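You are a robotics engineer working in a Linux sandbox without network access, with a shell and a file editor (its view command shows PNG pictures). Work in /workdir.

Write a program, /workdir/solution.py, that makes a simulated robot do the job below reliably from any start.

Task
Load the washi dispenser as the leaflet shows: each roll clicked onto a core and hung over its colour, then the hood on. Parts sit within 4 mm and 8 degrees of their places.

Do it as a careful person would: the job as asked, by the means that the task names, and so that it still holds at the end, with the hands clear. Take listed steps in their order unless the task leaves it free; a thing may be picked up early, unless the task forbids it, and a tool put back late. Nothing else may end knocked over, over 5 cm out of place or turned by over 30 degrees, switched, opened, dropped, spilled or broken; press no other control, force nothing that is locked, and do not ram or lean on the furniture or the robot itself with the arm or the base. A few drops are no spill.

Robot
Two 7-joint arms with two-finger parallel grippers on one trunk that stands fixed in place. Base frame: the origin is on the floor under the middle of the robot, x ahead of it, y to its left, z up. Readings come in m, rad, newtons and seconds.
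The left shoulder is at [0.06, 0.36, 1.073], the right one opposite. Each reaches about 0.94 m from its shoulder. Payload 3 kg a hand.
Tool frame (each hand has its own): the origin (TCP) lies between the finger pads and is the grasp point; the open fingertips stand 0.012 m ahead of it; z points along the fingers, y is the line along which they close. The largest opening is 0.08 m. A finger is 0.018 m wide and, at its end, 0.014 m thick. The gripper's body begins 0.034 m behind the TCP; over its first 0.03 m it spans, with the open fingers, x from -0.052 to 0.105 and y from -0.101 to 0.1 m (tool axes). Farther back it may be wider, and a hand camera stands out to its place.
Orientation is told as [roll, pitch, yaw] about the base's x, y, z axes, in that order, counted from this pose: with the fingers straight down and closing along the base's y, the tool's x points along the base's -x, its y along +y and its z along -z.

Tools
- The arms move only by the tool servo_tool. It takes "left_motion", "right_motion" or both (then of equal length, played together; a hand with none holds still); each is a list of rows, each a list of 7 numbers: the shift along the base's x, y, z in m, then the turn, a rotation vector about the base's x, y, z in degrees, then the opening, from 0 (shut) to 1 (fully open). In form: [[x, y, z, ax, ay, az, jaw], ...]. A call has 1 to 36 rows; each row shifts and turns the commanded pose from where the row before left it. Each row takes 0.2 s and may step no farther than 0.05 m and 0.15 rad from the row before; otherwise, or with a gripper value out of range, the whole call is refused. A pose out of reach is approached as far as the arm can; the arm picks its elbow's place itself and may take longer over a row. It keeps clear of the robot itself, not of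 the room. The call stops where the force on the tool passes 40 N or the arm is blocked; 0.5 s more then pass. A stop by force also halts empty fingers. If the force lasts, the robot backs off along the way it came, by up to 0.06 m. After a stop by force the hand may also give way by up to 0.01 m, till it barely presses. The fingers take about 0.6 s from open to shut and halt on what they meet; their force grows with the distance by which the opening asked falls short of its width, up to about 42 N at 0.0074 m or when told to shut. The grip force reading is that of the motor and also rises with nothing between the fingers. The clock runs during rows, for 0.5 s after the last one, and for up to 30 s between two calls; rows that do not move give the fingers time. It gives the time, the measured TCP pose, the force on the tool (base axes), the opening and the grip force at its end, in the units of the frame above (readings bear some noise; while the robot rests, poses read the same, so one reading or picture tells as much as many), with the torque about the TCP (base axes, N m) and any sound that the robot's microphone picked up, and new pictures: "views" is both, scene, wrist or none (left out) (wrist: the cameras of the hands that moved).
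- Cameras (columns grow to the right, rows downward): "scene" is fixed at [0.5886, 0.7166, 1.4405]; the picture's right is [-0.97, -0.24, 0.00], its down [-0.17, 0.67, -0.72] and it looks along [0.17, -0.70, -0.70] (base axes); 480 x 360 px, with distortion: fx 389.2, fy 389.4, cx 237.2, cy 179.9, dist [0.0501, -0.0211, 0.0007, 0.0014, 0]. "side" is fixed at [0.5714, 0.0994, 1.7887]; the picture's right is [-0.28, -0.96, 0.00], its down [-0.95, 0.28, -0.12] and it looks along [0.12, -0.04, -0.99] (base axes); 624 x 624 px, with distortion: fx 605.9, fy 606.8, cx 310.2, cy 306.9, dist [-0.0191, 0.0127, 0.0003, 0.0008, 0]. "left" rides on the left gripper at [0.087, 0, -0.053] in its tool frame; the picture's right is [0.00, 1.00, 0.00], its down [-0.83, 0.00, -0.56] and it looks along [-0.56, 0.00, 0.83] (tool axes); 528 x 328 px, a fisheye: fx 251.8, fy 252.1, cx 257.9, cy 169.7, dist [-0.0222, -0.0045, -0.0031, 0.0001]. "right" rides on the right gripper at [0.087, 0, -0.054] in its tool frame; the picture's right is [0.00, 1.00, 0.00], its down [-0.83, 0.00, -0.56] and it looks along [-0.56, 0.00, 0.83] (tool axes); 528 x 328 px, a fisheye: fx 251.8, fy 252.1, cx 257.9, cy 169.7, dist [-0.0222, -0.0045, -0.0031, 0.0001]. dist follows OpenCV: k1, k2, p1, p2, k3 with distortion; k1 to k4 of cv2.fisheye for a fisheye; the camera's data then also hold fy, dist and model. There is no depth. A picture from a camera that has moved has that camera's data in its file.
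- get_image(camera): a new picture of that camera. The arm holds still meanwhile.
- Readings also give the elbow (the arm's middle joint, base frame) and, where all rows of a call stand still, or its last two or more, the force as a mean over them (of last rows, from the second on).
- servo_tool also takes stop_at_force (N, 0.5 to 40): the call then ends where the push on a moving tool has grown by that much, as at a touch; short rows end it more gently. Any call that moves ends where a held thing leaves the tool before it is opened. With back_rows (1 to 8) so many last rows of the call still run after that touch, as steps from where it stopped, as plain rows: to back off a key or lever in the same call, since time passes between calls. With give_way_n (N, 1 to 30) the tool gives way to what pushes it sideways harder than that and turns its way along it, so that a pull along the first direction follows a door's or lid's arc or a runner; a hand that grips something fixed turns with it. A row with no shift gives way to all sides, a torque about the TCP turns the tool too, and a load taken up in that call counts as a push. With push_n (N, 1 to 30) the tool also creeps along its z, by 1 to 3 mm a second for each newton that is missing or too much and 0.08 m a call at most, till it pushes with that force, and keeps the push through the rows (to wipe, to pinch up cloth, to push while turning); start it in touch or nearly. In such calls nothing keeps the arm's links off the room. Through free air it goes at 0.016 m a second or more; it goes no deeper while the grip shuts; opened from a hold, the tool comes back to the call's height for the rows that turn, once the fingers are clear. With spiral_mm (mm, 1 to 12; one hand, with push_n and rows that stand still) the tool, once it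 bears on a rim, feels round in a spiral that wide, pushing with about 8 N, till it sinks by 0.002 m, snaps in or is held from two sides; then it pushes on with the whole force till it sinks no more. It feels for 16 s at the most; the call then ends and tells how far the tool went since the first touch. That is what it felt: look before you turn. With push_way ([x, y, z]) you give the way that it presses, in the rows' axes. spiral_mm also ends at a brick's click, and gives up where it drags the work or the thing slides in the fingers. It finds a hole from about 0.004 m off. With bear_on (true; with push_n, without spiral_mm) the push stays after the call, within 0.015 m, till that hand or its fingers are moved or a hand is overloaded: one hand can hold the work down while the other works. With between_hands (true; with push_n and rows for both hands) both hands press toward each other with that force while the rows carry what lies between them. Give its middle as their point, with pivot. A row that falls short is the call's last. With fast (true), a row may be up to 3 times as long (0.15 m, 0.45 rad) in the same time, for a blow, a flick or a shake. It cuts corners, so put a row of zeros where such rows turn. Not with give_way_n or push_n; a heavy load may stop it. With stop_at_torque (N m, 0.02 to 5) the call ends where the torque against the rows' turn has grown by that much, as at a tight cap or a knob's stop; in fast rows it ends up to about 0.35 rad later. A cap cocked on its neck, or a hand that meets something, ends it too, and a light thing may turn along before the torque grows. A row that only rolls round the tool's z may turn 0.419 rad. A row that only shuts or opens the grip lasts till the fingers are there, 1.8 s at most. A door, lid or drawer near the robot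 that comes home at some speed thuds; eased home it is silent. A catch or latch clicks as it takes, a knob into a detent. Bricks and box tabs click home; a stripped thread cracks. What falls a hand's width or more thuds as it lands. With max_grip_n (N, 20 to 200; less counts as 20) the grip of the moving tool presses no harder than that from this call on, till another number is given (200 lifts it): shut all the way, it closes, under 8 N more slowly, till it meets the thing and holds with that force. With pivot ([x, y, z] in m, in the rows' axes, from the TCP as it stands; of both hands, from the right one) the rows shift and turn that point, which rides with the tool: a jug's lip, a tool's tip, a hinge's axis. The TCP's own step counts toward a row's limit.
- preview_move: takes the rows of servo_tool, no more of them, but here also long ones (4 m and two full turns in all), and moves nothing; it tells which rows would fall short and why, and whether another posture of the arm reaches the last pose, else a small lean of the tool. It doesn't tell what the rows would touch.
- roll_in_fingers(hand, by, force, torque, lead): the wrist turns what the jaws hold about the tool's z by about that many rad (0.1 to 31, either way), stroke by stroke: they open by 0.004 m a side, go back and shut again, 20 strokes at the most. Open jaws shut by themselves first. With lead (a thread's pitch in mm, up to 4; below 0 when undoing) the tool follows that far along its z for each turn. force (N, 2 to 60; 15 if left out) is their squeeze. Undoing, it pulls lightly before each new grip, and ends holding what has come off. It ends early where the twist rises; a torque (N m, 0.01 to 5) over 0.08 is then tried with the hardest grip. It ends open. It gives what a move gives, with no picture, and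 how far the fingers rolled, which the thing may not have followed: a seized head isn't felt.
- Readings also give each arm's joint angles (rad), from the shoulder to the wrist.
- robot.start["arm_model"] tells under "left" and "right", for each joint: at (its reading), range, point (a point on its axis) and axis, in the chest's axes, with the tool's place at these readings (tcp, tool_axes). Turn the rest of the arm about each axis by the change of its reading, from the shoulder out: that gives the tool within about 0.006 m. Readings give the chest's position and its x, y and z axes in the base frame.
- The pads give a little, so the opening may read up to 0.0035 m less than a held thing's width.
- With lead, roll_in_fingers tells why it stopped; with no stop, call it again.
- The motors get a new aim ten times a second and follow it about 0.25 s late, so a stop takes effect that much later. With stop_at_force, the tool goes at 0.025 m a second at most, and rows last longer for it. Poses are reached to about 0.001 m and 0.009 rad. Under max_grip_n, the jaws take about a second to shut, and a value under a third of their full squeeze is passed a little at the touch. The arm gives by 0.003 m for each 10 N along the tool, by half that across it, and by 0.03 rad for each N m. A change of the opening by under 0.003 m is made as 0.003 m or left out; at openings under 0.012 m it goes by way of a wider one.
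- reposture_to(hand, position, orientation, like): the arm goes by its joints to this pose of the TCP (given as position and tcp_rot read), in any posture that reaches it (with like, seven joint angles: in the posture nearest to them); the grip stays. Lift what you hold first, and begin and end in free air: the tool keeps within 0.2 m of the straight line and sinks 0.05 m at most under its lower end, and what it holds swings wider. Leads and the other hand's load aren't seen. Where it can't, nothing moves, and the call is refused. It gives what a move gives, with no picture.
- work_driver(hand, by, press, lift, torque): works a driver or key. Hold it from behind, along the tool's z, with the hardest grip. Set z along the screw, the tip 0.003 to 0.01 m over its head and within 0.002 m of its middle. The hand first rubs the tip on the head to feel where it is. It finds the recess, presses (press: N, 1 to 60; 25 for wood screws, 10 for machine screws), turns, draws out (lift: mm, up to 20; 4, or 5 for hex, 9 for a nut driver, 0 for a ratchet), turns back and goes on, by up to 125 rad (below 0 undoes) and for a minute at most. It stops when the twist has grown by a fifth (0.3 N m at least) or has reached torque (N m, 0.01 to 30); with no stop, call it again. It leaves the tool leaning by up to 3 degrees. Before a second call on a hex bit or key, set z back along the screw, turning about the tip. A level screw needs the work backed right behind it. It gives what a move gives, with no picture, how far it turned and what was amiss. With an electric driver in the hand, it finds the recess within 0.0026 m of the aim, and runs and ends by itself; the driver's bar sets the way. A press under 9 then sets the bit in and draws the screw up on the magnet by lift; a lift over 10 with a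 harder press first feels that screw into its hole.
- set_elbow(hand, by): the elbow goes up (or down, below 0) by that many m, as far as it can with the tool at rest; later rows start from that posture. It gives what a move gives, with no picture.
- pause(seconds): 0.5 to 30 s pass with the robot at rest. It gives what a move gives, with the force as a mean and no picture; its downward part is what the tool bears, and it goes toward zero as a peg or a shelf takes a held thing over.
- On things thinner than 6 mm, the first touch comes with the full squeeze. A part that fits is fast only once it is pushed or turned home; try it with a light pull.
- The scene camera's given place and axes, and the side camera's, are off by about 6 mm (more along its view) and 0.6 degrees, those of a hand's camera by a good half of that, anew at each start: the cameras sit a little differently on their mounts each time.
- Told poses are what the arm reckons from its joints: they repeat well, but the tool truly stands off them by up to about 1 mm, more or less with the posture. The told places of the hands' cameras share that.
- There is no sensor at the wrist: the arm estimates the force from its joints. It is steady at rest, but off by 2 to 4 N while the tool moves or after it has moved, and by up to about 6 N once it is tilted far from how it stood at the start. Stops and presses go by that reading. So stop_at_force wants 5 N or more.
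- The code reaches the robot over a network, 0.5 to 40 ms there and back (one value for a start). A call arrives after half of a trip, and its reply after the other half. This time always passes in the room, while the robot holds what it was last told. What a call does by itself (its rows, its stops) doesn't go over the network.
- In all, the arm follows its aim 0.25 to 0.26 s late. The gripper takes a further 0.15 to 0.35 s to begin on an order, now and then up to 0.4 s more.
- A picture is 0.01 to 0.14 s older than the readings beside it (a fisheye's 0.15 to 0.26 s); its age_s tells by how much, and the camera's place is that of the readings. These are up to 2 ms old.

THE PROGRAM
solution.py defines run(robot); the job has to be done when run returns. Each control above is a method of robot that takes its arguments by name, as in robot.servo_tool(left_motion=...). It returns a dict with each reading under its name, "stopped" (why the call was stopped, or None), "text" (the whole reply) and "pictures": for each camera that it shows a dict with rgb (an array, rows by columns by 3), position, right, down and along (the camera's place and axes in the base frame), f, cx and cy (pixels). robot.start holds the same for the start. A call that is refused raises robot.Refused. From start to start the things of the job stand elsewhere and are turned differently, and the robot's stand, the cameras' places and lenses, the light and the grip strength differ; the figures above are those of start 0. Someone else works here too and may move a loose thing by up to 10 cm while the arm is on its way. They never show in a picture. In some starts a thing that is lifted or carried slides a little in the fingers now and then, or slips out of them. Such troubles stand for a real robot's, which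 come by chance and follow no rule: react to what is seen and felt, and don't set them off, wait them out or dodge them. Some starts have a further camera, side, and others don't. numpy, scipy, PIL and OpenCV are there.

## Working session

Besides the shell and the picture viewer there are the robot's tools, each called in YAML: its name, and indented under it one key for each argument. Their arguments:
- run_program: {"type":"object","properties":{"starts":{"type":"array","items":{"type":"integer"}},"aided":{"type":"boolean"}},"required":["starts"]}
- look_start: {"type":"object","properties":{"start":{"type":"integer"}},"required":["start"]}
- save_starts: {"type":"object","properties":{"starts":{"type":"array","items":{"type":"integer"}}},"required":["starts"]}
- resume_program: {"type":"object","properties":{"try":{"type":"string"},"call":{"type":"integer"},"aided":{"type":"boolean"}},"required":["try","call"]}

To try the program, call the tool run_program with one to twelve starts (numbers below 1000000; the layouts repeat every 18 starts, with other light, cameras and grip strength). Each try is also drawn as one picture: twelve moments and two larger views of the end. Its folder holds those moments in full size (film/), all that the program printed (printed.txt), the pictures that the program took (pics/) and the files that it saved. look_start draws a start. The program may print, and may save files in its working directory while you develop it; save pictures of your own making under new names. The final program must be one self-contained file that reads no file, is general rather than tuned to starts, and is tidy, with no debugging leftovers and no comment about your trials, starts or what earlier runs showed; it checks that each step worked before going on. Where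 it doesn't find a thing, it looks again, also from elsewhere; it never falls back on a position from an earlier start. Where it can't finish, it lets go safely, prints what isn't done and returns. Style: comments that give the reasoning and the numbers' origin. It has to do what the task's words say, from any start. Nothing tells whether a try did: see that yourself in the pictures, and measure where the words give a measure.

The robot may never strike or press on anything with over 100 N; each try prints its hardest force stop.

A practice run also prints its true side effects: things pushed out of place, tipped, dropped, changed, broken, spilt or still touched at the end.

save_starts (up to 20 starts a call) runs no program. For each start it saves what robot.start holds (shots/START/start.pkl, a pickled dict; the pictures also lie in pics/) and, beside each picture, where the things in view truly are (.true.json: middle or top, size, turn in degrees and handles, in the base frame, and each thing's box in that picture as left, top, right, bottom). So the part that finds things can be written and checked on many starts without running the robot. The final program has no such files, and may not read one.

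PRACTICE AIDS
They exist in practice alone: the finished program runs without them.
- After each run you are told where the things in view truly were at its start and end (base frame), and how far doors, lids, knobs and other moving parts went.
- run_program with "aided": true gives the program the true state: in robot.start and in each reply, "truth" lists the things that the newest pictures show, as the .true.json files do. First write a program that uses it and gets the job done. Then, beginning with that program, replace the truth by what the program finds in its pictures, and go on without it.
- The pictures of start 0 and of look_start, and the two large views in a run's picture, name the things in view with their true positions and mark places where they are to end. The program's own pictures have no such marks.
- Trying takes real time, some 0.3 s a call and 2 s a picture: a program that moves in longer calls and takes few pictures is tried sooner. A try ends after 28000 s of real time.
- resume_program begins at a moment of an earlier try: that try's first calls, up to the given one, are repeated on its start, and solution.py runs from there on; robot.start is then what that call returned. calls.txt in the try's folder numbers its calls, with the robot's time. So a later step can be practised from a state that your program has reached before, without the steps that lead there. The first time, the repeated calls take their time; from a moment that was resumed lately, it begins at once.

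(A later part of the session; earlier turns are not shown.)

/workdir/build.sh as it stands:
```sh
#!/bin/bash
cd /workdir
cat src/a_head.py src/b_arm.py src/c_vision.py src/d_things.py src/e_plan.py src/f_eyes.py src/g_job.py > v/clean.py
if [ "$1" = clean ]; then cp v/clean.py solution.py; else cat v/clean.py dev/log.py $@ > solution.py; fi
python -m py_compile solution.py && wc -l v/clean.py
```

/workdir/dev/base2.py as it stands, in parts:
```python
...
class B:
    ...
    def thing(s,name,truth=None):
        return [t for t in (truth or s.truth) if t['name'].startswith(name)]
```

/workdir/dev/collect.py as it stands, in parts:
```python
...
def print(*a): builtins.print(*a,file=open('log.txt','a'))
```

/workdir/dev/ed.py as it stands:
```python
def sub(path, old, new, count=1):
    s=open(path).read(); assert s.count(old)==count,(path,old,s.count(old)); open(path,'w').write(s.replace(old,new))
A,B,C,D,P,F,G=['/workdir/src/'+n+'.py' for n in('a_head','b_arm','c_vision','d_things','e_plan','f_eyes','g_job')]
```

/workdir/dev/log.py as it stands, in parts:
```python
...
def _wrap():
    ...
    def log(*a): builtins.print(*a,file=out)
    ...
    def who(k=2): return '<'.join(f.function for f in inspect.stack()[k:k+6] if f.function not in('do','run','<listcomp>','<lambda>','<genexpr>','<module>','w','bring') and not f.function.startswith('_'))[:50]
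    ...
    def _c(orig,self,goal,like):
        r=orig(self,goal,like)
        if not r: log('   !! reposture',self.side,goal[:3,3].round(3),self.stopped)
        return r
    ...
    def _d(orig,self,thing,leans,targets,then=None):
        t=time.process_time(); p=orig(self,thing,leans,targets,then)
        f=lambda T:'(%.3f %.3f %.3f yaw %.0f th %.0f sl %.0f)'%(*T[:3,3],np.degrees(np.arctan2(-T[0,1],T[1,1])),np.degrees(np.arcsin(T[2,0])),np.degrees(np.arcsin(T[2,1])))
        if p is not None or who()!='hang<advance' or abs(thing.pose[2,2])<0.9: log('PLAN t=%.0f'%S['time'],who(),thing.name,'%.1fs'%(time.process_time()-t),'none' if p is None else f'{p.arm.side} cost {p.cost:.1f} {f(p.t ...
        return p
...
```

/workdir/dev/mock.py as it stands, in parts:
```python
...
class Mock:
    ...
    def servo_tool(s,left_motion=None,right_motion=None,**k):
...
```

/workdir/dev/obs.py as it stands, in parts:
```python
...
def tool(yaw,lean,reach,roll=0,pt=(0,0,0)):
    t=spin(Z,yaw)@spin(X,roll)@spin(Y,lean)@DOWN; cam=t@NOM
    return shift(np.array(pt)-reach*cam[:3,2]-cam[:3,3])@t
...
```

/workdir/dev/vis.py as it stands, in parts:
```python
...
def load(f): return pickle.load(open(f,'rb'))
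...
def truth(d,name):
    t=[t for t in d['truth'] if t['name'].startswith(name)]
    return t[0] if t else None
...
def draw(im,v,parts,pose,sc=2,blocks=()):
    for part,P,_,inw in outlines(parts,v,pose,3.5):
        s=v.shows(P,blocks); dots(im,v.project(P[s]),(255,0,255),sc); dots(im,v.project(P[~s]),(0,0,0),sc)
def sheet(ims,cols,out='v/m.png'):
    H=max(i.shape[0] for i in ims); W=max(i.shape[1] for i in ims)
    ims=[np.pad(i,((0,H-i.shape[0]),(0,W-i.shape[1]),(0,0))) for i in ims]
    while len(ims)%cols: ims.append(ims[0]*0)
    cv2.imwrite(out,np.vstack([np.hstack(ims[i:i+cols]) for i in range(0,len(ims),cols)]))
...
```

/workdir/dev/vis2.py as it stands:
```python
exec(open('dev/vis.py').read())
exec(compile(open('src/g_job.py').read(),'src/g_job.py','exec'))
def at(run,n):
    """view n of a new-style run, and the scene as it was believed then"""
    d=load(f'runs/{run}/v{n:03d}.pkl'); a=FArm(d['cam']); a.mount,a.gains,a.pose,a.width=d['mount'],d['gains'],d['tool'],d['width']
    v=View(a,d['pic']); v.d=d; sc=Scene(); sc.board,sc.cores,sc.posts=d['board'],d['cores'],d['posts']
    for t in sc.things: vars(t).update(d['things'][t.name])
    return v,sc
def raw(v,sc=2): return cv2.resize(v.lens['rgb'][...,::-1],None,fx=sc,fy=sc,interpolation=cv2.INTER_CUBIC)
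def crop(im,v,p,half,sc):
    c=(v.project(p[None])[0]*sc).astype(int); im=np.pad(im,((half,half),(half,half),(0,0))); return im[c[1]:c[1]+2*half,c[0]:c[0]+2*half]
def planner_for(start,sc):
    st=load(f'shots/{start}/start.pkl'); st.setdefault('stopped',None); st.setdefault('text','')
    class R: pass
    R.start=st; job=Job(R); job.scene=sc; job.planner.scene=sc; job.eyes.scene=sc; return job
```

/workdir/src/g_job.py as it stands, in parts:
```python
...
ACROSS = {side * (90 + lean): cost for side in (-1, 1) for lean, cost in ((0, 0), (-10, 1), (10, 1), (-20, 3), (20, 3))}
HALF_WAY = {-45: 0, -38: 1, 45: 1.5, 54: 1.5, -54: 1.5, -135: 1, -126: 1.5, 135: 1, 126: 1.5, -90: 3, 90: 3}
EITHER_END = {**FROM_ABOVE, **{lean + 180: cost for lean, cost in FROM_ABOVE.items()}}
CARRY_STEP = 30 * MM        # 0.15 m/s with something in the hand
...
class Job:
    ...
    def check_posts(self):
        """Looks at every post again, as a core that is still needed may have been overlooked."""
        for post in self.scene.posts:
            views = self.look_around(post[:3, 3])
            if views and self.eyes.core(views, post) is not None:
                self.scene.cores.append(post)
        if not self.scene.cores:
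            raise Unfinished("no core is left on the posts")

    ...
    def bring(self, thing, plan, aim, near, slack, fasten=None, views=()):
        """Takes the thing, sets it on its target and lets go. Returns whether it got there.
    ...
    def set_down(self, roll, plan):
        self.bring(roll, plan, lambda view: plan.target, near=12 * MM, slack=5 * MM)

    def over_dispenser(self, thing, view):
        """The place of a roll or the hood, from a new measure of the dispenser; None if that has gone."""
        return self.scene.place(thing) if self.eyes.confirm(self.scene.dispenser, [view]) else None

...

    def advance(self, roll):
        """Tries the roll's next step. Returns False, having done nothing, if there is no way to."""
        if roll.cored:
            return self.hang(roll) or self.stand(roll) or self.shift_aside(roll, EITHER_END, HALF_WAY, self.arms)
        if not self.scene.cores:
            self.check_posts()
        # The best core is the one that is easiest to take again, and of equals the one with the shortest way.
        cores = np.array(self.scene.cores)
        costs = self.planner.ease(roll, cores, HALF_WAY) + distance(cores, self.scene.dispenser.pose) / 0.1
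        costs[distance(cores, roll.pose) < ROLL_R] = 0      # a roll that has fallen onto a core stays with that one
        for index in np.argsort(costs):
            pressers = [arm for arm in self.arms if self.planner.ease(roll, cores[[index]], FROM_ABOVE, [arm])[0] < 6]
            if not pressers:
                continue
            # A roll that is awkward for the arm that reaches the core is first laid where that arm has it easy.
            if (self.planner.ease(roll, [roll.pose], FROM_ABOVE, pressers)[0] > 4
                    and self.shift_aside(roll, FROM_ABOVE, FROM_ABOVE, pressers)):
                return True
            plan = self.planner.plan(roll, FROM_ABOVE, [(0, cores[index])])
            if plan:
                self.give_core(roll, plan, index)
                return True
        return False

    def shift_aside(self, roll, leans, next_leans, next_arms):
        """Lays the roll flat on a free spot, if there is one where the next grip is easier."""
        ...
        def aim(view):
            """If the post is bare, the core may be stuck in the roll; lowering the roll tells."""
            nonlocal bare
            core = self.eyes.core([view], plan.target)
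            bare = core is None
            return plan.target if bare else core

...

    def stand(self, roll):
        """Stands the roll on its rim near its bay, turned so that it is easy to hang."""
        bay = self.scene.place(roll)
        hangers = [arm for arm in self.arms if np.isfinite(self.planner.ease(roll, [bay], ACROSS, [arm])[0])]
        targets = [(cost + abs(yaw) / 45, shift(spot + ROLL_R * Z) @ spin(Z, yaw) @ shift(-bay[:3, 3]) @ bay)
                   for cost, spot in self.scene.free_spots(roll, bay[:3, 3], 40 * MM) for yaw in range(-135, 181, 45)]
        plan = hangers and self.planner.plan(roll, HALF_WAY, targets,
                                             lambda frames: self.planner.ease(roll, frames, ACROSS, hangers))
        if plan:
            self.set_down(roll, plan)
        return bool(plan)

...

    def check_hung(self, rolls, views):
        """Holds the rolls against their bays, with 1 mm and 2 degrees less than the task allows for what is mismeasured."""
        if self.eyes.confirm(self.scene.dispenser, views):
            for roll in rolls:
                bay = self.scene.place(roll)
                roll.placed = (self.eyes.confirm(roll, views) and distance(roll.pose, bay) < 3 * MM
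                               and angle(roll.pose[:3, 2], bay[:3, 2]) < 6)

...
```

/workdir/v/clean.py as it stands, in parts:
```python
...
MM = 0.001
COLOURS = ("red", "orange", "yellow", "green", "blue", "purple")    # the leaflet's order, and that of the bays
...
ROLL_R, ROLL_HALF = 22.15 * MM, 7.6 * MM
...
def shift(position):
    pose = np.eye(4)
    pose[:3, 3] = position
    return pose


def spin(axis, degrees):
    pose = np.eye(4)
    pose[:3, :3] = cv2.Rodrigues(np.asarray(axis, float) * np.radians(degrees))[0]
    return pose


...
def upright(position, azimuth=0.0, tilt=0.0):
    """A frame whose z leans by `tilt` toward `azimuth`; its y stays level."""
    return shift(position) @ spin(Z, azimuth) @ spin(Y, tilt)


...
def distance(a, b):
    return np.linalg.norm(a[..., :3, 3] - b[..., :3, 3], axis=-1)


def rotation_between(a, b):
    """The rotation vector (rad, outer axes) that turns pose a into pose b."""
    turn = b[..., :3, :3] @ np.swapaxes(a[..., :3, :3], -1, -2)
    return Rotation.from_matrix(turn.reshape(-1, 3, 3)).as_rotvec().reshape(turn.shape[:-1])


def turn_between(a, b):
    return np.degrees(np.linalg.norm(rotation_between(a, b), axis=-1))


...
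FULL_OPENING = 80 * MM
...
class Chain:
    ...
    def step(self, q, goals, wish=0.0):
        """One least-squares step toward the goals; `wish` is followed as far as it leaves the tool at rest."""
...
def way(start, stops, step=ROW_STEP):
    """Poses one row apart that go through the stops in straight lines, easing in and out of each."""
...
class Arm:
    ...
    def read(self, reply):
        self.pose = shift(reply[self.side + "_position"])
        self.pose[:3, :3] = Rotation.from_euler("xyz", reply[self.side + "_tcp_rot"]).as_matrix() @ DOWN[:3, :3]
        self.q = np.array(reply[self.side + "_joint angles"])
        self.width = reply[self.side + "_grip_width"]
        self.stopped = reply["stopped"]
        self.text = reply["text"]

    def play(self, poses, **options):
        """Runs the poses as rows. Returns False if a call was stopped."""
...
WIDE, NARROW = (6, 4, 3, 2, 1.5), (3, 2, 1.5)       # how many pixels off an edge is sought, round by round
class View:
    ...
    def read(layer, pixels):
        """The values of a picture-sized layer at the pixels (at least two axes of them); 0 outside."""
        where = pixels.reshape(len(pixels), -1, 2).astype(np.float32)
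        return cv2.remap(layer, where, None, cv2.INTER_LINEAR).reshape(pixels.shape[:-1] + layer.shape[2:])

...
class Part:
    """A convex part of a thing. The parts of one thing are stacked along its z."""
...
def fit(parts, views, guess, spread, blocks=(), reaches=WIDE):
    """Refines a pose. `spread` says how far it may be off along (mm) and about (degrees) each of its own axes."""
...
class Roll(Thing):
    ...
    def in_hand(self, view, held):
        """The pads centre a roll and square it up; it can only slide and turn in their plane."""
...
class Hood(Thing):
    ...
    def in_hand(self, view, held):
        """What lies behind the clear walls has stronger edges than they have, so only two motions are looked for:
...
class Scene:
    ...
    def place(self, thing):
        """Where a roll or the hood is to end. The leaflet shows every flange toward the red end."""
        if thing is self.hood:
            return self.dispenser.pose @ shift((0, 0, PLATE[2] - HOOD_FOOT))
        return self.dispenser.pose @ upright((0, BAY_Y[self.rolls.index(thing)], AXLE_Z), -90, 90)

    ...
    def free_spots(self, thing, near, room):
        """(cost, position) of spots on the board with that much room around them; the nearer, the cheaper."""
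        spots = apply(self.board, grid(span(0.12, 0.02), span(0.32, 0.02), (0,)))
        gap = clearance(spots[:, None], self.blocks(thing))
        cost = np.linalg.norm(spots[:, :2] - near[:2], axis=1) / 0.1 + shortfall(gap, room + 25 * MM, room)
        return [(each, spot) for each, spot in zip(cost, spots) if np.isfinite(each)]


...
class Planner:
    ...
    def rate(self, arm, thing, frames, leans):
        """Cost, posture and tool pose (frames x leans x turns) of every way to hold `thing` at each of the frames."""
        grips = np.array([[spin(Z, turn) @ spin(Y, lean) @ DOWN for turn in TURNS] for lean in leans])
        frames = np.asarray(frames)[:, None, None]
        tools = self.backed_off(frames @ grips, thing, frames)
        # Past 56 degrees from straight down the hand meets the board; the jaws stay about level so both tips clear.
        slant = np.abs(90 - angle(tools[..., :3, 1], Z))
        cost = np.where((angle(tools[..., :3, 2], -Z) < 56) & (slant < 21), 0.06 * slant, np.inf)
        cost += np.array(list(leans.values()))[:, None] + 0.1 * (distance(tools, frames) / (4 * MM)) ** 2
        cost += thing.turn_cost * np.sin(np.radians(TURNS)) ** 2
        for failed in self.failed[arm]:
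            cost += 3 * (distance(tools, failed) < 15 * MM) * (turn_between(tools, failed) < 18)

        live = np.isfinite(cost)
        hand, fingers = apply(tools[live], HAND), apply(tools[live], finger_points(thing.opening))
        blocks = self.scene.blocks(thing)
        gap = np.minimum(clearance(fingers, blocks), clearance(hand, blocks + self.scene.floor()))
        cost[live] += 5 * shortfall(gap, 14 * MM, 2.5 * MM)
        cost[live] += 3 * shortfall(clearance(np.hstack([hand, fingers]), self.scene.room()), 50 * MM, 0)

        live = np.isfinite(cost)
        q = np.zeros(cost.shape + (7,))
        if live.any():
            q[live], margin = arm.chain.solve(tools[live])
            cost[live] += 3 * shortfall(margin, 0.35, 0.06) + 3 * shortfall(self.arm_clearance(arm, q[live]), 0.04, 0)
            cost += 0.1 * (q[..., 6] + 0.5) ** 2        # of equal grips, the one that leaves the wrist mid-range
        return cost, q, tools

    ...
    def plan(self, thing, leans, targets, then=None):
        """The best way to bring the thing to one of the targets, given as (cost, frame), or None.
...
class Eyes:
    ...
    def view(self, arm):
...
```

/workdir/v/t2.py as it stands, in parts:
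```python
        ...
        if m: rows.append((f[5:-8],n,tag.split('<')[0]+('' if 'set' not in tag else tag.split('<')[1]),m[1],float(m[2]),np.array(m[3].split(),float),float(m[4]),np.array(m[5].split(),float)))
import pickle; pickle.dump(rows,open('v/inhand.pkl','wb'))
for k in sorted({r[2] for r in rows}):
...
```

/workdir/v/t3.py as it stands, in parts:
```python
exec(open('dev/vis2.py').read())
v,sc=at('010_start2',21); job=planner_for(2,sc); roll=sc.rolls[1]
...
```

```bash
cd /workdir && export OMP_NUM_THREADS=1 OPENBLAS_NUM_THREADS=1; cat > v/t1.py <<'E'
exec(open('dev/vis2.py').read())
rows=load('v/inhand.pkl'); ims=[]
for run,n in (('017_start8',34),('017_start10',41),('017_start15',16)):
    r=[r for r in rows if r[:2]==(run,n)][0]
    v,sc=at(run,n); roll=sc.rolls[COLOURS.index(r[3])]
    pv,psc=at(run,n-1); t=truth(v.d,r[3]); prior=np.array(t['centre'])+(r[7]-r[5])*MM
    guess=upright(prior); held=np.linalg.inv(v.tool)@guess
    print(run,'tool z',v.tool[:3,2].round(2),'held',(held[:3,3]*1e3).round(1),v.width)
    parts=roll.parts(v.width)
    g=v.tool @ shift(held[:3, 3] * (1, 0, 1)) @ spin(Y, np.degrees(np.arctan2(held[0, 2], held[2, 2])))
    f0=fit(parts,[v],g,(.01,.01,.01,.01,.01,0),reaches=NARROW); f1=fit(parts,[v],g,(1,1,1,2,2,0),reaches=NARROW); f2=fit(parts,[v],g,roll.spread)
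    clear=v.clear.copy(); f=roll.in_hand(v,held); v.clear=clear
    for x in (f0,f1,f2,f): print(((x.pose-g)[:3,3]*1e3).round(1),round(x.agreement,2),round(x.sight,2),x.evidence)
    for p in (None,g,f.pose):
        im=raw(v,4)
        if p is not None: draw(im,v,parts,p,4)
        ims.append(crop(im,v,prior,240,4)[40:400])
sheet(ims,3)
E
python v/t1.py
```

```text
017_start8 tool z [ 0.26  0.31 -0.91] held [ 0.6 -0.1  3. ] 0.0412
[0. 0. 0.] 0.31 0.61 -2.5
[2.4 2.2 0. ] 0.69 0.61 39.5
[ 3.   3.8 -1.6] 0.9 0.58 52.0
[ 3.   3.8 -1.6] 0.9 0.58 52.0
017_start10 tool z [ 0.38  0.14 -0.91] held [ 0.4 -0.  11.2] 0.0409
[ 0. -0.  0.] 0.4 0.69 9.0
[1.7 0.7 0.2] 0.87 0.67 70.5
[2.1 0.9 0.2] 0.9 0.67 73.5
[2.1 0.9 0.2] 0.9 0.67 73.5
017_start15 tool z [ 0.31  0.26 -0.91] held [-0.3 -0.3 11.7] 0.0409
[ 0. -0.  0.] 0.11 0.7 -31.5
[1.1 1.1 0.7] 0.73 0.68 52.0
[1.  1.  0.7] 0.68 0.68 46.0
[1.6 1.7 0.6] 0.69 0.69 48.0
```

View /workdir/v/m.png

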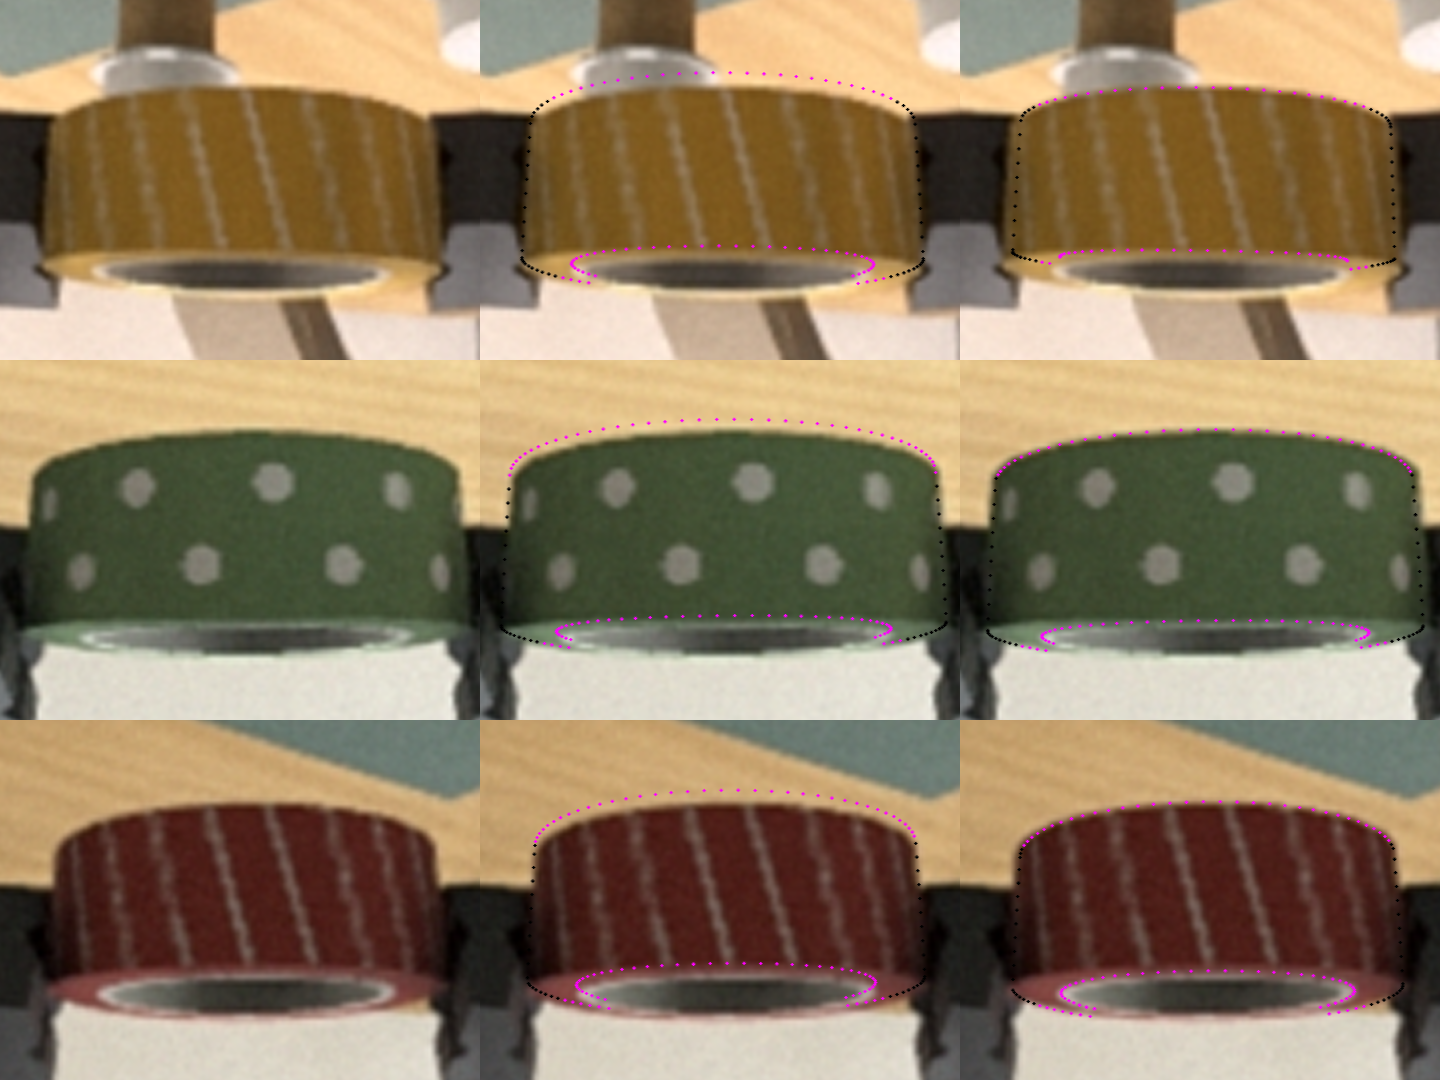

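```bash
cd /workdir && export OMP_NUM_THREADS=1 OPENBLAS_NUM_THREADS=1; cat > v/t1.py <<'E'
exec(open('dev/vis2.py').read())
rows=[r for r in load('v/inhand.pkl') if r[2]=='give_core' and r[5][2]>-1.6]
res={}
for r in rows:
    v,sc=at(r[0],r[1]); roll=sc.rolls[COLOURS.index(r[3])]
    t=truth(v.d,r[3]); prior=np.array(t['centre'])+(r[7]-r[5])*MM
    held=np.linalg.inv(v.tool)@upright(prior)
    g=v.tool @ shift(held[:3, 3] * (1, 0, 1)) @ spin(Y, np.degrees(np.arctan2(held[0, 2], held[2, 2])))
    lean=round(np.degrees(np.arcsin(v.tool[2,0]))/12)*12
    for sx in (1.03,1,0.98,0.96,0.94):
        parts=[Part(p.corners*(sx,1,1),p.material) for p in roll.parts(v.width)]
        f=fit(parts,[v],g,roll.spread)
        d=(f.pose-g)[:3,3]@g[:3,:3]*1e3
        res.setdefault((lean,sx),[]).append([*d,np.degrees(rotation_between(g,f.pose)@g[:3,1]),f.agreement])
for k in sorted(res):
    a=np.array(res[k]); print(k,len(a),'mean',a.mean(0).round(2),'sd',a.std(0).round(2))
E
python v/t1.py
```

```text
(-24, 0.94) 16 mean [-0.29  0.2   0.62 -0.33  0.83] sd [1.27 0.17 0.34 0.95 0.08]
(-24, 0.96) 16 mean [ 0.1   0.17  0.54 -0.05  0.83] sd [1.36 0.21 0.39 0.78 0.08]
(-24, 0.98) 16 mean [0.38 0.16 0.44 0.39 0.84] sd [1.34 0.24 0.57 1.1  0.09]
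(-24, 1) 16 mean [0.64 0.21 0.42 0.63 0.84] sd [1.37 0.15 0.6  1.1  0.09]
(-24, 1.03) 16 mean [1.02 0.21 0.38 0.95 0.85] sd [1.36 0.16 0.59 1.05 0.08]
(-12, 0.94) 16 mean [-0.65  0.31  0.73 -0.81  0.88] sd [0.35 0.26 0.33 0.32 0.04]
(-12, 0.96) 16 mean [-0.21  0.31  0.59 -0.5   0.86] sd [0.36 0.26 0.34 0.33 0.04]
(-12, 0.98) 16 mean [ 0.18  0.31  0.48 -0.18  0.86] sd [0.36 0.26 0.34 0.34 0.04]
(-12, 1) 16 mean [0.51 0.31 0.39 0.19 0.84] sd [0.4  0.26 0.36 0.34 0.05]
(-12, 1.03) 16 mean [0.79 0.31 0.37 0.93 0.84] sd [0.68 0.26 0.46 0.56 0.06]
(0, 0.94) 63 mean [-1.17  0.31  1.19 -1.08  0.95] sd [0.43 0.33 0.41 0.36 0.04]
(0, 0.96) 63 mean [-0.62  0.29  0.87 -0.63  0.97] sd [0.41 0.31 0.4  0.34 0.03]
(0, 0.98) 63 mean [-0.1   0.28  0.57 -0.19  0.97] sd [0.4  0.3  0.39 0.33 0.03]
(0, 1) 63 mean [0.39 0.27 0.3  0.24 0.98] sd [0.41 0.3  0.39 0.33 0.03]
(0, 1.03) 63 mean [ 1.04  0.27 -0.05  0.9   0.98] sd [0.42 0.29 0.39 0.33 0.02]
(12, 0.94) 2 mean [-0.38  0.4   1.46 -3.68  0.89] sd [1.07 0.45 0.93 3.21 0.1 ]
(12, 0.96) 2 mean [ 0.02  0.36  1.06 -2.94  0.91] sd [0.89 0.44 0.75 3.12 0.09]
(12, 0.98) 2 mean [ 0.27  0.34  0.78 -2.06  0.95] sd [0.57 0.44 0.46 2.81 0.05]
(12, 1) 2 mean [ 0.67  0.34  0.4  -1.41  0.97] sd [0.47 0.43 0.36 2.74 0.01]
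(12, 1.03) 2 mean [ 1.22  0.33 -0.12 -0.45  0.96] sd [0.46 0.42 0.32 2.74 0.01]
(24, 0.94) 4 mean [-1.    0.28  2.86 -1.61  0.84] sd [0.16 0.44 0.55 0.39 0.02]
(24, 0.96) 4 mean [-0.56  0.25  2.03 -0.65  0.93] sd [0.28 0.43 0.36 0.55 0.03]
(24, 0.98) 4 mean [-0.16  0.24  1.31  0.19  0.97] sd [0.22 0.41 0.46 0.39 0.02]
(24, 1) 4 mean [0.24 0.24 0.59 0.95 0.98] sd [0.13 0.39 0.58 0.21 0.02]
(24, 1.03) 4 mean [ 0.83  0.25 -0.42  2.02  0.96] sd [0.19 0.38 0.45 0.38 0.03]
```

```bash
cd /workdir && cat > v/ed1.py <<'E'
exec(open('dev/ed.py').read())
s=open(G).read(); a=s.index('    def advance('); b=s.index('        if not self.scene.cores:\n            self.check_posts()')
s=s[:a]+'''    def advance(self, roll):
        """Tries the roll's next step. Returns False, having done nothing, if there is no way to."""
        return self.toward_bay(roll) if roll.cored else self.toward_core(roll)

    def toward_core(self, roll):
'''+s[b:]
a=s.index('    def stand('); b=s.index('    def check_hung(')
s=s[:a]+'''    def toward_bay(self, roll):
        """Hangs the roll; or first stands it on its rim near its bay, if all that costs less than the grip as it is."""
        bay = self.scene.place(roll)
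        hangers = [arm for arm in self.arms if np.isfinite(self.planner.ease(roll, [bay], ACROSS, [arm])[0])]
        if not hangers:
            return False

        def ease(frames):
            return self.planner.ease(roll, frames, ACROSS, hangers)

        direct, detour = self.planner.plan(roll, ACROSS, [(0, bay)]), None
        worth = ease([roll.pose])[0] if direct else np.inf
        if worth > 4:
            stands = [(cost + abs(yaw) / 45, shift(spot + ROLL_R * Z) @ spin(Z, yaw) @ shift(-bay[:3, 3]) @ bay)
                      for cost, spot in self.scene.free_spots(roll, bay[:3, 3], 40 * MM) for yaw in range(-135, 181, 45)]
            detour = self.planner.plan(roll, HALF_WAY, stands, ease)
        if detour and detour.cost < worth:
            self.set_down(roll, detour)
        elif direct:
            if self.bring(roll, direct, lambda view: self.over_dispenser(roll, view), near=36 * MM, slack=3 * MM):
                self.check_hung([roll], [self.eyes.view(direct.arm)])
        else:
            return self.shift_aside(roll, EITHER_END, HALF_WAY, self.arms)
        return True

'''+s[b:]
open(G,'w').write(s)
sub(P,'''        for failed in self.failed[arm]:
            cost += 3 * (distance(tools, failed) < 15 * MM) * (turn_between(tools, failed) < 18)
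''','''        # Once may be chance; a grip like one that has failed three times is given up.
        failures = sum((distance(tools, failed) < 15 * MM) & (turn_between(tools, failed) < 18) for failed in self.failed[arm])
        cost += np.where(failures < 3, 3 * failures, np.inf)
''')
sub('dev/log.py','''        r=orig(self,goal,like)
        if not r: log('   !! reposture',self.side,goal[:3,3].round(3),self.stopped)''','''        robot=self.robot; S['why']=None
        class R:
            Refused=robot.Refused
            def reposture_to(_,**k):
                try: return robot.reposture_to(**k)
                except robot.Refused as e: S['why']=str(e); raise
        self.robot=R(); q=self.q; r=orig(self,goal,like); self.robot=robot
        if not r: log('   !! reposture',self.side,goal[:3,3].round(3),self.stopped,S['why'],q.round(2),like.round(2))''')
sub('dev/log.py',"who()!='hang<advance'","not who().startswith('toward_bay')")
E
python v/ed1.py && ./build.sh; grep -n "stand<\|hang<" dev/log.py
```

```text
1622 v/clean.py
```

```bash
cd /workdir && cat > dev/stress.py <<'E'


# ---- development only: lets things fall on purpose, to practise the recovery
def _stress(p_roll=0.3,p_hood=0.7):
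    orig=Job.carry; S={}
    def carry(self,thing,arm,*stops):
        rng=S.setdefault('rng',np.random.default_rng(int(abs(self.scene.board[:3,3].sum())*1e7)+SEED))
        hood=thing.name=='hood'
        if len(stops)==3 and rng.random()<(p_hood if hood else p_roll) and S.get(thing.name,0)<(1 if hood else 3):
            S[thing.name]=S.get(thing.name,0)+1
            poses=way(arm.aim,stops,CARRY_STEP); poses=np.concatenate([poses]+[poses[-1:]]*5)
            k=int(rng.integers(2,len(poses)-4)); first=max(0,k-30)
            if first: arm.play(poses[:first])
            part=poses[first:k+4]; before=np.concatenate([arm.aim[None],part[:-1]])
            jaw=np.where(np.arange(first,k+4)<k,0,thing.opening/FULL_OPENING)
            rows=np.column_stack([part[:,:3,3]-before[:,:3,3],np.degrees(rotation_between(before,part)),jaw])
            arm.read(arm.robot.servo_tool(**{arm.side+'_motion':rows.tolist()})); arm.aim=arm.pose; arm.opening=thing.opening
            print('   !!! STRESS drop',thing.name,getattr(thing,'cored',''),'row',k,'of',len(poses)-5,poses[k+1][:3,3].round(3),file=open('log.txt','a'))
            raise Dropped
        return orig(self,thing,arm,*stops)
    Job.carry=carry
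SEED=0
_stress()
E
./build.sh dev/stress.py
```

```text
1622 v/clean.py
```

run_program:
  starts: [0,1,2,3,5,6,9,10]
  aided: true

```text
start 0: the program ran to its end; ended at 769 s after 413 calls; force stops 0; side effects: none; picture: runs/018_start0/film.png
truly, at the start (base frame, m): tape core middle [0.69, 0.24, 0.79], turned 90.0 degrees; tape core middle [0.69, 0.318, 0.79], turned 90.0 degrees; tape core middle [0.69, 0.396, 0.79], turned 90.0 degrees; tape core middle [0.78, 0.24, 0.79], turned 90.0 degrees; tape core middle [0.78, 0.318, 0.79], turned 90.0 degrees; tape core middle [0.78, 0.396, 0.79], turned 90.0 degrees; dust hood middle [0.878, 0.101, 0.788], turned 58.0 degrees; red washi roll middle [0.855, -0.088, 0.756], turned 124.0 degrees; orange washi roll middle [0.674, -0.352, 0.747], turned -109.0 degrees; yellow washi roll middle [0.776, -0.146, 0.756], turned -117.0 degrees; green washi roll middle [0.78, -0.246, 0.756], turned 90.0 degrees; blue washi roll middle [0.598, -0.209, 0.756], turned -77.0 degrees; purple washi roll middle [0.64, -0.013, 0.756], turned 176.0 degrees; washi dispenser middle [0.74, 0.075, 0.772], turned -90.0 degrees; loading board middle [0.74, 0.075, 0.76], turned -90.0 degrees
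truly, at the end (base frame, m): tape core middle [0.742, 0.153, 0.786], turned -1.0 degrees; tape core middle [0.742, 0.091, 0.786], turned 180.0 degrees; tape core middle [0.741, -0.003, 0.786], turned 179.0 degrees; tape core middle [0.742, 0.121, 0.786], turned 0.0 degrees; tape core middle [0.719, 0.269, 0.771], turned 111.0 degrees; tape core middle [0.684, 0.274, 0.767], turned 107.0 degrees; dust hood middle [0.878, 0.101, 0.788], turned 58.0 degrees; red washi roll middle [0.742, 0.153, 0.786], turned -1.0 degrees; orange washi roll middle [0.742, 0.121, 0.786], turned 0.0 degrees; yellow washi roll middle [0.742, 0.091, 0.786], turned 0.0 degrees; green washi roll middle [0.719, 0.269, 0.771], turned 111.0 degrees; blue washi roll middle [0.684, 0.274, 0.767], turned 1.0 degrees; purple washi roll middle [0.741, -0.003, 0.786], turned 179.0 degrees
Not finished: no grip gets at the green roll. Not in place: green roll, blue roll, hood.

start 1: the program ran to its end; ended at 1040 s after 573 calls; force stops 0; side effects: none; picture: runs/018_start1/film.png
truly, at the start (base frame, m): tape core middle [0.54, 0.19, 0.79], turned 90.0 degrees; tape core middle [0.54, 0.268, 0.79], turned 90.0 degrees; tape core middle [0.54, 0.346, 0.79], turned 90.0 degrees; tape core middle [0.63, 0.19, 0.79], turned 90.0 degrees; tape core middle [0.63, 0.268, 0.79], turned 90.0 degrees; tape core middle [0.63, 0.346, 0.79], turned 90.0 degrees; dust hood middle [0.772, 0.067, 0.786], turned 75.0 degrees; red washi roll middle [0.681, -0.231, 0.756], turned -135.0 degrees; orange washi roll middle [0.512, -0.235, 0.756], turned 10.0 degrees; yellow washi roll middle [0.475, -0.405, 0.747], turned 27.0 degrees; green washi roll middle [0.63, -0.296, 0.756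], turned 90.0 degrees; blue washi roll middle [0.445, -0.067, 0.756], turned -129.0 degrees; purple washi roll middle [0.444, -0.215, 0.756], turned -25.0 degrees; washi dispenser middle [0.59, 0.025, 0.772], turned -90.0 degrees; loading board middle [0.59, 0.025, 0.76], turned -90.0 degrees
truly, at the end (base frame, m): tape core middle [0.589, 0.103, 0.786], turned -180.0 degrees; tape core middle [0.59, 0.04, 0.786], turned 0.0 degrees; tape core middle [0.59, -0.022, 0.786], turned 0.0 degrees; tape core middle [0.59, 0.071, 0.786], turned -180.0 degrees; tape core middle [0.59, 0.009, 0.786], turned 1.0 degrees; tape core middle [0.59, -0.053, 0.786], turned 0.0 degrees; dust hood middle [0.59, 0.025, 0.795], turned 90.0 degrees; red washi roll middle [0.589, 0.103, 0.786], turned 0.0 degrees; orange washi roll middle [0.59, 0.071, 0.786], turned -180.0 degrees; yellow washi roll middle [0.59, 0.04, 0.786], turned 0.0 degrees; green washi roll middle [0.59, 0.009, 0.786], turned 1.0 degrees; blue washi roll middle [0.59, -0.022, 0.786], turned 180.0 degrees; purple washi roll middle [0.59, -0.053, 0.786], turned 0.0 degrees

start 2: the program ran to its end; ended at 892 s after 479 calls; force stops 0; side effects: washi roll2 on the floor; washi core3 on the floor; picture: runs/018_start2/film.png
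truly, at the start (base frame, m): tape core middle [0.59, 0.24, 0.79], turned 90.0 degrees; tape core middle [0.59, 0.318, 0.79], turned 90.0 degrees; tape core middle [0.59, 0.396, 0.79], turned 90.0 degrees; tape core middle [0.68, 0.24, 0.79], turned 90.0 degrees; tape core middle [0.68, 0.318, 0.79], turned 90.0 degrees; tape core middle [0.68, 0.396, 0.79], turned 90.0 degrees; dust hood middle [0.818, -0.132, 0.786], turned 84.0 degrees; red washi roll middle [0.77, 0.096, 0.756], turned 63.0 degrees; orange washi roll middle [0.549, -0.235, 0.756], turned 71.0 degrees; yellow washi roll middle [0.659, -0.177, 0.756], turned 22.0 degrees; green washi roll middle [0.68, -0.246, 0.756], turned 90.0 degrees; blue washi roll middle [0.56, 0.098, 0.756], turned -29.0 degrees; purple washi roll middle [0.602, -0.383, 0.747], turned 82.0 degrees; washi dispenser middle [0.64, 0.075, 0.772], turned -90.0 degrees; loading board middle [0.64, 0.075, 0.76], turned -90.0 degrees
truly, at the end (base frame, m): tape core middle [0.64, 0.152, 0.786], turned -180.0 degrees; tape core middle [0.64, 0.122, 0.786], turned 0.0 degrees; tape core middle [0.64, -0.003, 0.786], turned 180.0 degrees; tape core middle [0.308, 0.034, 0.022], turned 178.0 degrees; tape core middle [0.64, 0.059, 0.786], turned 0.0 degrees; tape core middle [0.64, 0.028, 0.786], turned 0.0 degrees; dust hood middle [0.818, -0.132, 0.786], turned 84.0 degrees; red washi roll middle [0.64, 0.152, 0.786], turned 0.0 degrees; orange washi roll middle [0.64, 0.122, 0.786], turned 0.0 degrees; yellow washi roll middle [0.308, 0.034, 0.022], turned 178.0 degrees; green washi roll middle [0.64, 0.059, 0.786], turned 0.0 degrees; blue washi roll middle [0.64, 0.028, 0.786], turned 0.0 degrees; purple washi roll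 middle [0.64, -0.003, 0.786], turned 180.0 degrees
Not finished: no grip gets at the yellow roll. Not in place: yellow roll, hood.

start 3: the program ran to its end; ended at 702 s after 373 calls; force stops 0; side effects: none; picture: runs/018_start3/film.png
truly, at the start (base frame, m): tape core middle [0.54, 0.14, 0.79], turned 90.0 degrees; tape core middle [0.54, 0.218, 0.79], turned 90.0 degrees; tape core middle [0.54, 0.296, 0.79], turned 90.0 degrees; tape core middle [0.63, 0.14, 0.79], turned 90.0 degrees; tape core middle [0.63, 0.218, 0.79], turned 90.0 degrees; tape core middle [0.63, 0.296, 0.79], turned 90.0 degrees; dust hood middle [0.464, 0.053, 0.788], turned -92.0 degrees; red washi roll middle [0.468, -0.204, 0.756], turned -81.0 degrees; orange washi roll middle [0.695, -0.168, 0.756], turned 65.0 degrees; yellow washi roll middle [0.52, -0.271, 0.756], turned -73.0 degrees; green washi roll middle [0.63, -0.346, 0.756], turned 90.0 degrees; blue washi roll middle [0.696, -0.243, 0.756], turned -23.0 degrees; purple washi roll middle [0.61, -0.483, 0.747], turned 175.0 degrees; washi dispenser middle [0.59, -0.025, 0.772], turned -90.0 degrees; loading board middle [0.59, -0.025, 0.76], turned -90.0 degrees
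truly, at the end (base frame, m): tape core middle [0.589, -0.009, 0.786], turned -180.0 degrees; tape core middle [0.589, -0.041, 0.786], turned 0.0 degrees; tape core middle [0.536, 0.027, 0.771], turned 132.0 degrees; tape core middle [0.589, 0.052, 0.786], turned -180.0 degrees; tape core middle [0.589, 0.021, 0.786], turned 0.0 degrees; tape core middle [0.589, -0.103, 0.786], turned 0.0 degrees; dust hood middle [0.463, 0.053, 0.788], turned -92.0 degrees; red washi roll middle [0.589, 0.052, 0.786], turned 0.0 degrees; orange washi roll middle [0.589, 0.021, 0.786], turned 0.0 degrees; yellow washi roll middle [0.589, -0.009, 0.786], turned 0.0 degrees; green washi roll middle [0.589, -0.041, 0.786], turned 0.0 degrees; blue washi roll middle [0.536, 0.027, 0.771], turned 132.0 degrees; purple washi roll middle [0.589, -0.103, 0.786], turned -180.0 degrees
Not finished: no grip gets at the blue roll. Not in place: blue roll, hood.

start 5: the program ran to its end; ended at 799 s after 425 calls; force stops 0; side effects: none; picture: runs/018_start5/film.png
truly, at the start (base frame, m): tape core middle [0.39, 0.14, 0.79], turned 90.0 degrees; tape core middle [0.39, 0.218, 0.79], turned 90.0 degrees; tape core middle [0.39, 0.296, 0.79], turned 90.0 degrees; tape core middle [0.48, 0.14, 0.79], turned 90.0 degrees; tape core middle [0.48, 0.218, 0.79], turned 90.0 degrees; tape core middle [0.48, 0.296, 0.79], turned 90.0 degrees; dust hood middle [0.55, -0.025, 0.788], turned -90.0 degrees; red washi roll middle [0.629, -0.137, 0.747], turned 22.0 degrees; orange washi roll middle [0.322, -0.006, 0.756], turned -174.0 degrees; yellow washi roll middle [0.351, -0.092, 0.756], turned 40.0 degrees; green washi roll middle [0.48, -0.346, 0.756], turned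 90.0 degrees; blue washi roll middle [0.345, -0.165, 0.756], turned 0.0 degrees; purple washi roll middle [0.35, 0.074, 0.756], turned -53.0 degrees; washi dispenser middle [0.44, -0.025, 0.772], turned -90.0 degrees; loading board middle [0.44, -0.025, 0.76], turned -90.0 degrees; dispenser leaflet middle [0.822, -0.019, 0.873], turned -96.0 degrees
truly, at the end (base frame, m): tape core middle [0.439, 0.021, 0.786], turned -1.0 degrees; tape core middle [0.438, -0.041, 0.786], turned -2.0 degrees; tape core middle [0.438, -0.073, 0.786], turned -1.0 degrees; tape core middle [0.44, 0.051, 0.786], turned 179.0 degrees; tape core middle [0.439, -0.01, 0.786], turned 179.0 degrees; tape core middle [0.438, -0.103, 0.786], turned -1.0 degrees; dust hood middle [0.438, -0.026, 0.795], turned -91.0 degrees; red washi roll middle [0.44, 0.051, 0.786], turned 179.0 degrees; orange washi roll middle [0.439, 0.021, 0.786], turned -1.0 degrees; yellow washi roll middle [0.439, -0.01, 0.786], turned 179.0 degrees; green washi roll middle [0.438, -0.041, 0.786], turned -2.0 degrees; blue washi roll middle [0.438, -0.073, 0.786], turned -1.0 degrees; purple washi roll middle [0.438, -0.103, 0.786], turned 179.0 degrees

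start 6: the program ran to its end; ended at 1368 s after 604 calls; force stops 0; side effects: washi core1 on the floor; washi roll1 on the floor; picture: runs/018_start6/film.png
truly, at the start (base frame, m): tape core middle [0.59, 0.14, 0.79], turned 90.0 degrees; tape core middle [0.59, 0.218, 0.79], turned 90.0 degrees; tape core middle [0.59, 0.296, 0.79], turned 90.0 degrees; tape core middle [0.68, 0.14, 0.79], turned 90.0 degrees; tape core middle [0.68, 0.218, 0.79], turned 90.0 degrees; tape core middle [0.68, 0.296, 0.79], turned 90.0 degrees; dust hood middle [0.756, 0.265, 0.788], turned 89.0 degrees; red washi roll middle [0.523, -0.197, 0.756], turned 17.0 degrees; orange washi roll middle [0.729, -0.13, 0.756], turned -27.0 degrees; yellow washi roll middle [0.816, -0.43, 0.747], turned -89.0 degrees; green washi roll middle [0.68, -0.346, 0.756], turned 90.0 degrees; blue washi roll middle [0.772, -0.344, 0.756], turned 173.0 degrees; purple washi roll middle [0.791, -0.208, 0.756], turned 124.0 degrees; washi dispenser middle [0.64, -0.025, 0.772], turned -90.0 degrees; loading board middle [0.64, -0.025, 0.76], turned -90.0 degrees
truly, at the end (base frame, m): tape core middle [0.583, 0.054, 0.771], turned -178.0 degrees; tape core middle [0.26, 0.002, 0.022], turned 0.0 degrees; tape core middle [0.638, -0.041, 0.786], turned 0.0 degrees; tape core middle [0.638, -0.01, 0.786], turned -1.0 degrees; tape core middle [0.68, 0.218, 0.79], turned 90.0 degrees; tape core middle [0.638, -0.104, 0.786], turned 0.0 degrees; dust hood middle [0.756, 0.265, 0.788], turned 89.0 degrees; red washi roll middle [0.583, 0.054, 0.771], turned -178.0 degrees; orange washi roll middle [0.26, 0.002, 0.022], turned -180.0 degrees; yellow washi roll middle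 [0.638, -0.01, 0.786], turned 179.0 degrees; green washi roll middle [0.638, -0.041, 0.786], turned 180.0 degrees; blue washi roll middle [0.688, 0.167, 0.771], turned 170.0 degrees; purple washi roll middle [0.638, -0.104, 0.786], turned 180.0 degrees
Not finished: no grip gets at the red roll. Not in place: red roll, orange roll, blue roll, hood.

start 9: the program ran to its end; ended at 877 s after 436 calls; force stops 1, the hardest at 40 N; side effects: washi roll2 on the floor; washi core3 on the floor; picture: runs/018_start9/film.png
truly, at the start (base frame, m): tape core middle [0.59, 0.14, 0.79], turned 90.0 degrees; tape core middle [0.59, 0.218, 0.79], turned 90.0 degrees; tape core middle [0.59, 0.296, 0.79], turned 90.0 degrees; tape core middle [0.68, 0.14, 0.79], turned 90.0 degrees; tape core middle [0.68, 0.218, 0.79], turned 90.0 degrees; tape core middle [0.68, 0.296, 0.79], turned 90.0 degrees; dust hood middle [0.778, 0.17, 0.788], turned -96.0 degrees; red washi roll middle [0.523, -0.091, 0.756], turned -132.0 degrees; orange washi roll middle [0.781, -0.027, 0.756], turned -7.0 degrees; yellow washi roll middle [0.638, -0.275, 0.756], turned 24.0 degrees; green washi roll middle [0.68, -0.346, 0.756], turned 90.0 degrees; blue washi roll middle [0.492, -0.193, 0.756], turned -178.0 degrees; purple washi roll middle [0.762, -0.092, 0.756], turned 82.0 degrees; washi dispenser middle [0.64, -0.025, 0.772], turned -90.0 degrees; loading board middle [0.64, -0.025, 0.76], turned -90.0 degrees
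truly, at the end (base frame, m): tape core middle [0.64, 0.053, 0.786], turned 0.0 degrees; tape core middle [0.639, 0.021, 0.786], turned 0.0 degrees; tape core middle [0.64, -0.072, 0.786], turned 0.0 degrees; tape core middle [0.467, 0.025, 0.022], turned -177.0 degrees; tape core middle [0.879, -0.036, 0.762], turned 178.0 degrees; tape core middle [0.64, -0.102, 0.786], turned 180.0 degrees; dust hood middle [0.778, 0.17, 0.788], turned -96.0 degrees; red washi roll middle [0.64, 0.053, 0.786], turned -180.0 degrees; orange washi roll middle [0.639, 0.021, 0.786], turned 180.0 degrees; yellow washi roll middle [0.467, 0.025, 0.022], turned -177.0 degrees; green washi roll middle [0.879, -0.036, 0.762], turned -2.0 degrees; blue washi roll middle [0.64, -0.072, 0.786], turned 0.0 degrees; purple washi roll middle [0.64, -0.102, 0.786], turned 180.0 degrees
Not finished: no grip gets at the yellow roll. Not in place: yellow roll, green roll, hood.

start 10: the program ran to its end; ended at 890 s after 472 calls; force stops 0; side effects: none; picture: runs/018_start10/film.png
truly, at the start (base frame, m): tape core middle [0.59, 0.24, 0.79], turned 90.0 degrees; tape core middle [0.59, 0.318, 0.79], turned 90.0 degrees; tape core middle [0.59, 0.396, 0.79], turned 90.0 degrees; tape core middle [0.68, 0.24, 0.79], turned 90.0 degrees; tape core middle [0.68, 0.318, 0.79], turned 90.0 degrees; tape core middle [0.68, 0.396, 0.79], turned 90.0 degrees; dust hood middle [0.491, 0.003, 0.788], turned -75.0 degrees; red washi roll middle [0.792, 0.154, 0.756], turned 179.0 degrees; orange washi roll middle [0.741, -0.113, 0.756], turned -170.0 degrees; yellow washi roll middle [0.665, -0.165, 0.756], turned 139.0 degrees; green washi roll middle [0.68, -0.246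, 0.756], turned 90.0 degrees; blue washi roll middle [0.554, -0.172, 0.756], turned 116.0 degrees; purple washi roll middle [0.827, -0.018, 0.747], turned 86.0 degrees; washi dispenser middle [0.64, 0.075, 0.772], turned -90.0 degrees; loading board middle [0.64, 0.075, 0.76], turned -90.0 degrees
truly, at the end (base frame, m): tape core middle [0.638, 0.153, 0.786], turned 0.0 degrees; tape core middle [0.639, 0.091, 0.786], turned -179.0 degrees; tape core middle [0.64, -0.001, 0.786], turned -180.0 degrees; tape core middle [0.638, 0.122, 0.786], turned 1.0 degrees; tape core middle [0.639, 0.06, 0.786], turned -179.0 degrees; tape core middle [0.639, 0.029, 0.786], turned -179.0 degrees; dust hood middle [0.638, 0.076, 0.795], turned -90.0 degrees; red washi roll middle [0.638, 0.153, 0.786], turned 0.0 degrees; orange washi roll middle [0.638, 0.122, 0.786], turned -179.0 degrees; yellow washi roll middle [0.639, 0.091, 0.786], turned 1.0 degrees; green washi roll middle [0.639, 0.06, 0.786], turned 1.0 degrees; blue washi roll middle [0.639, 0.029, 0.786], turned -179.0 degrees; purple washi roll middle [0.64, -0.001, 0.786], turned 0.0 degrees
```

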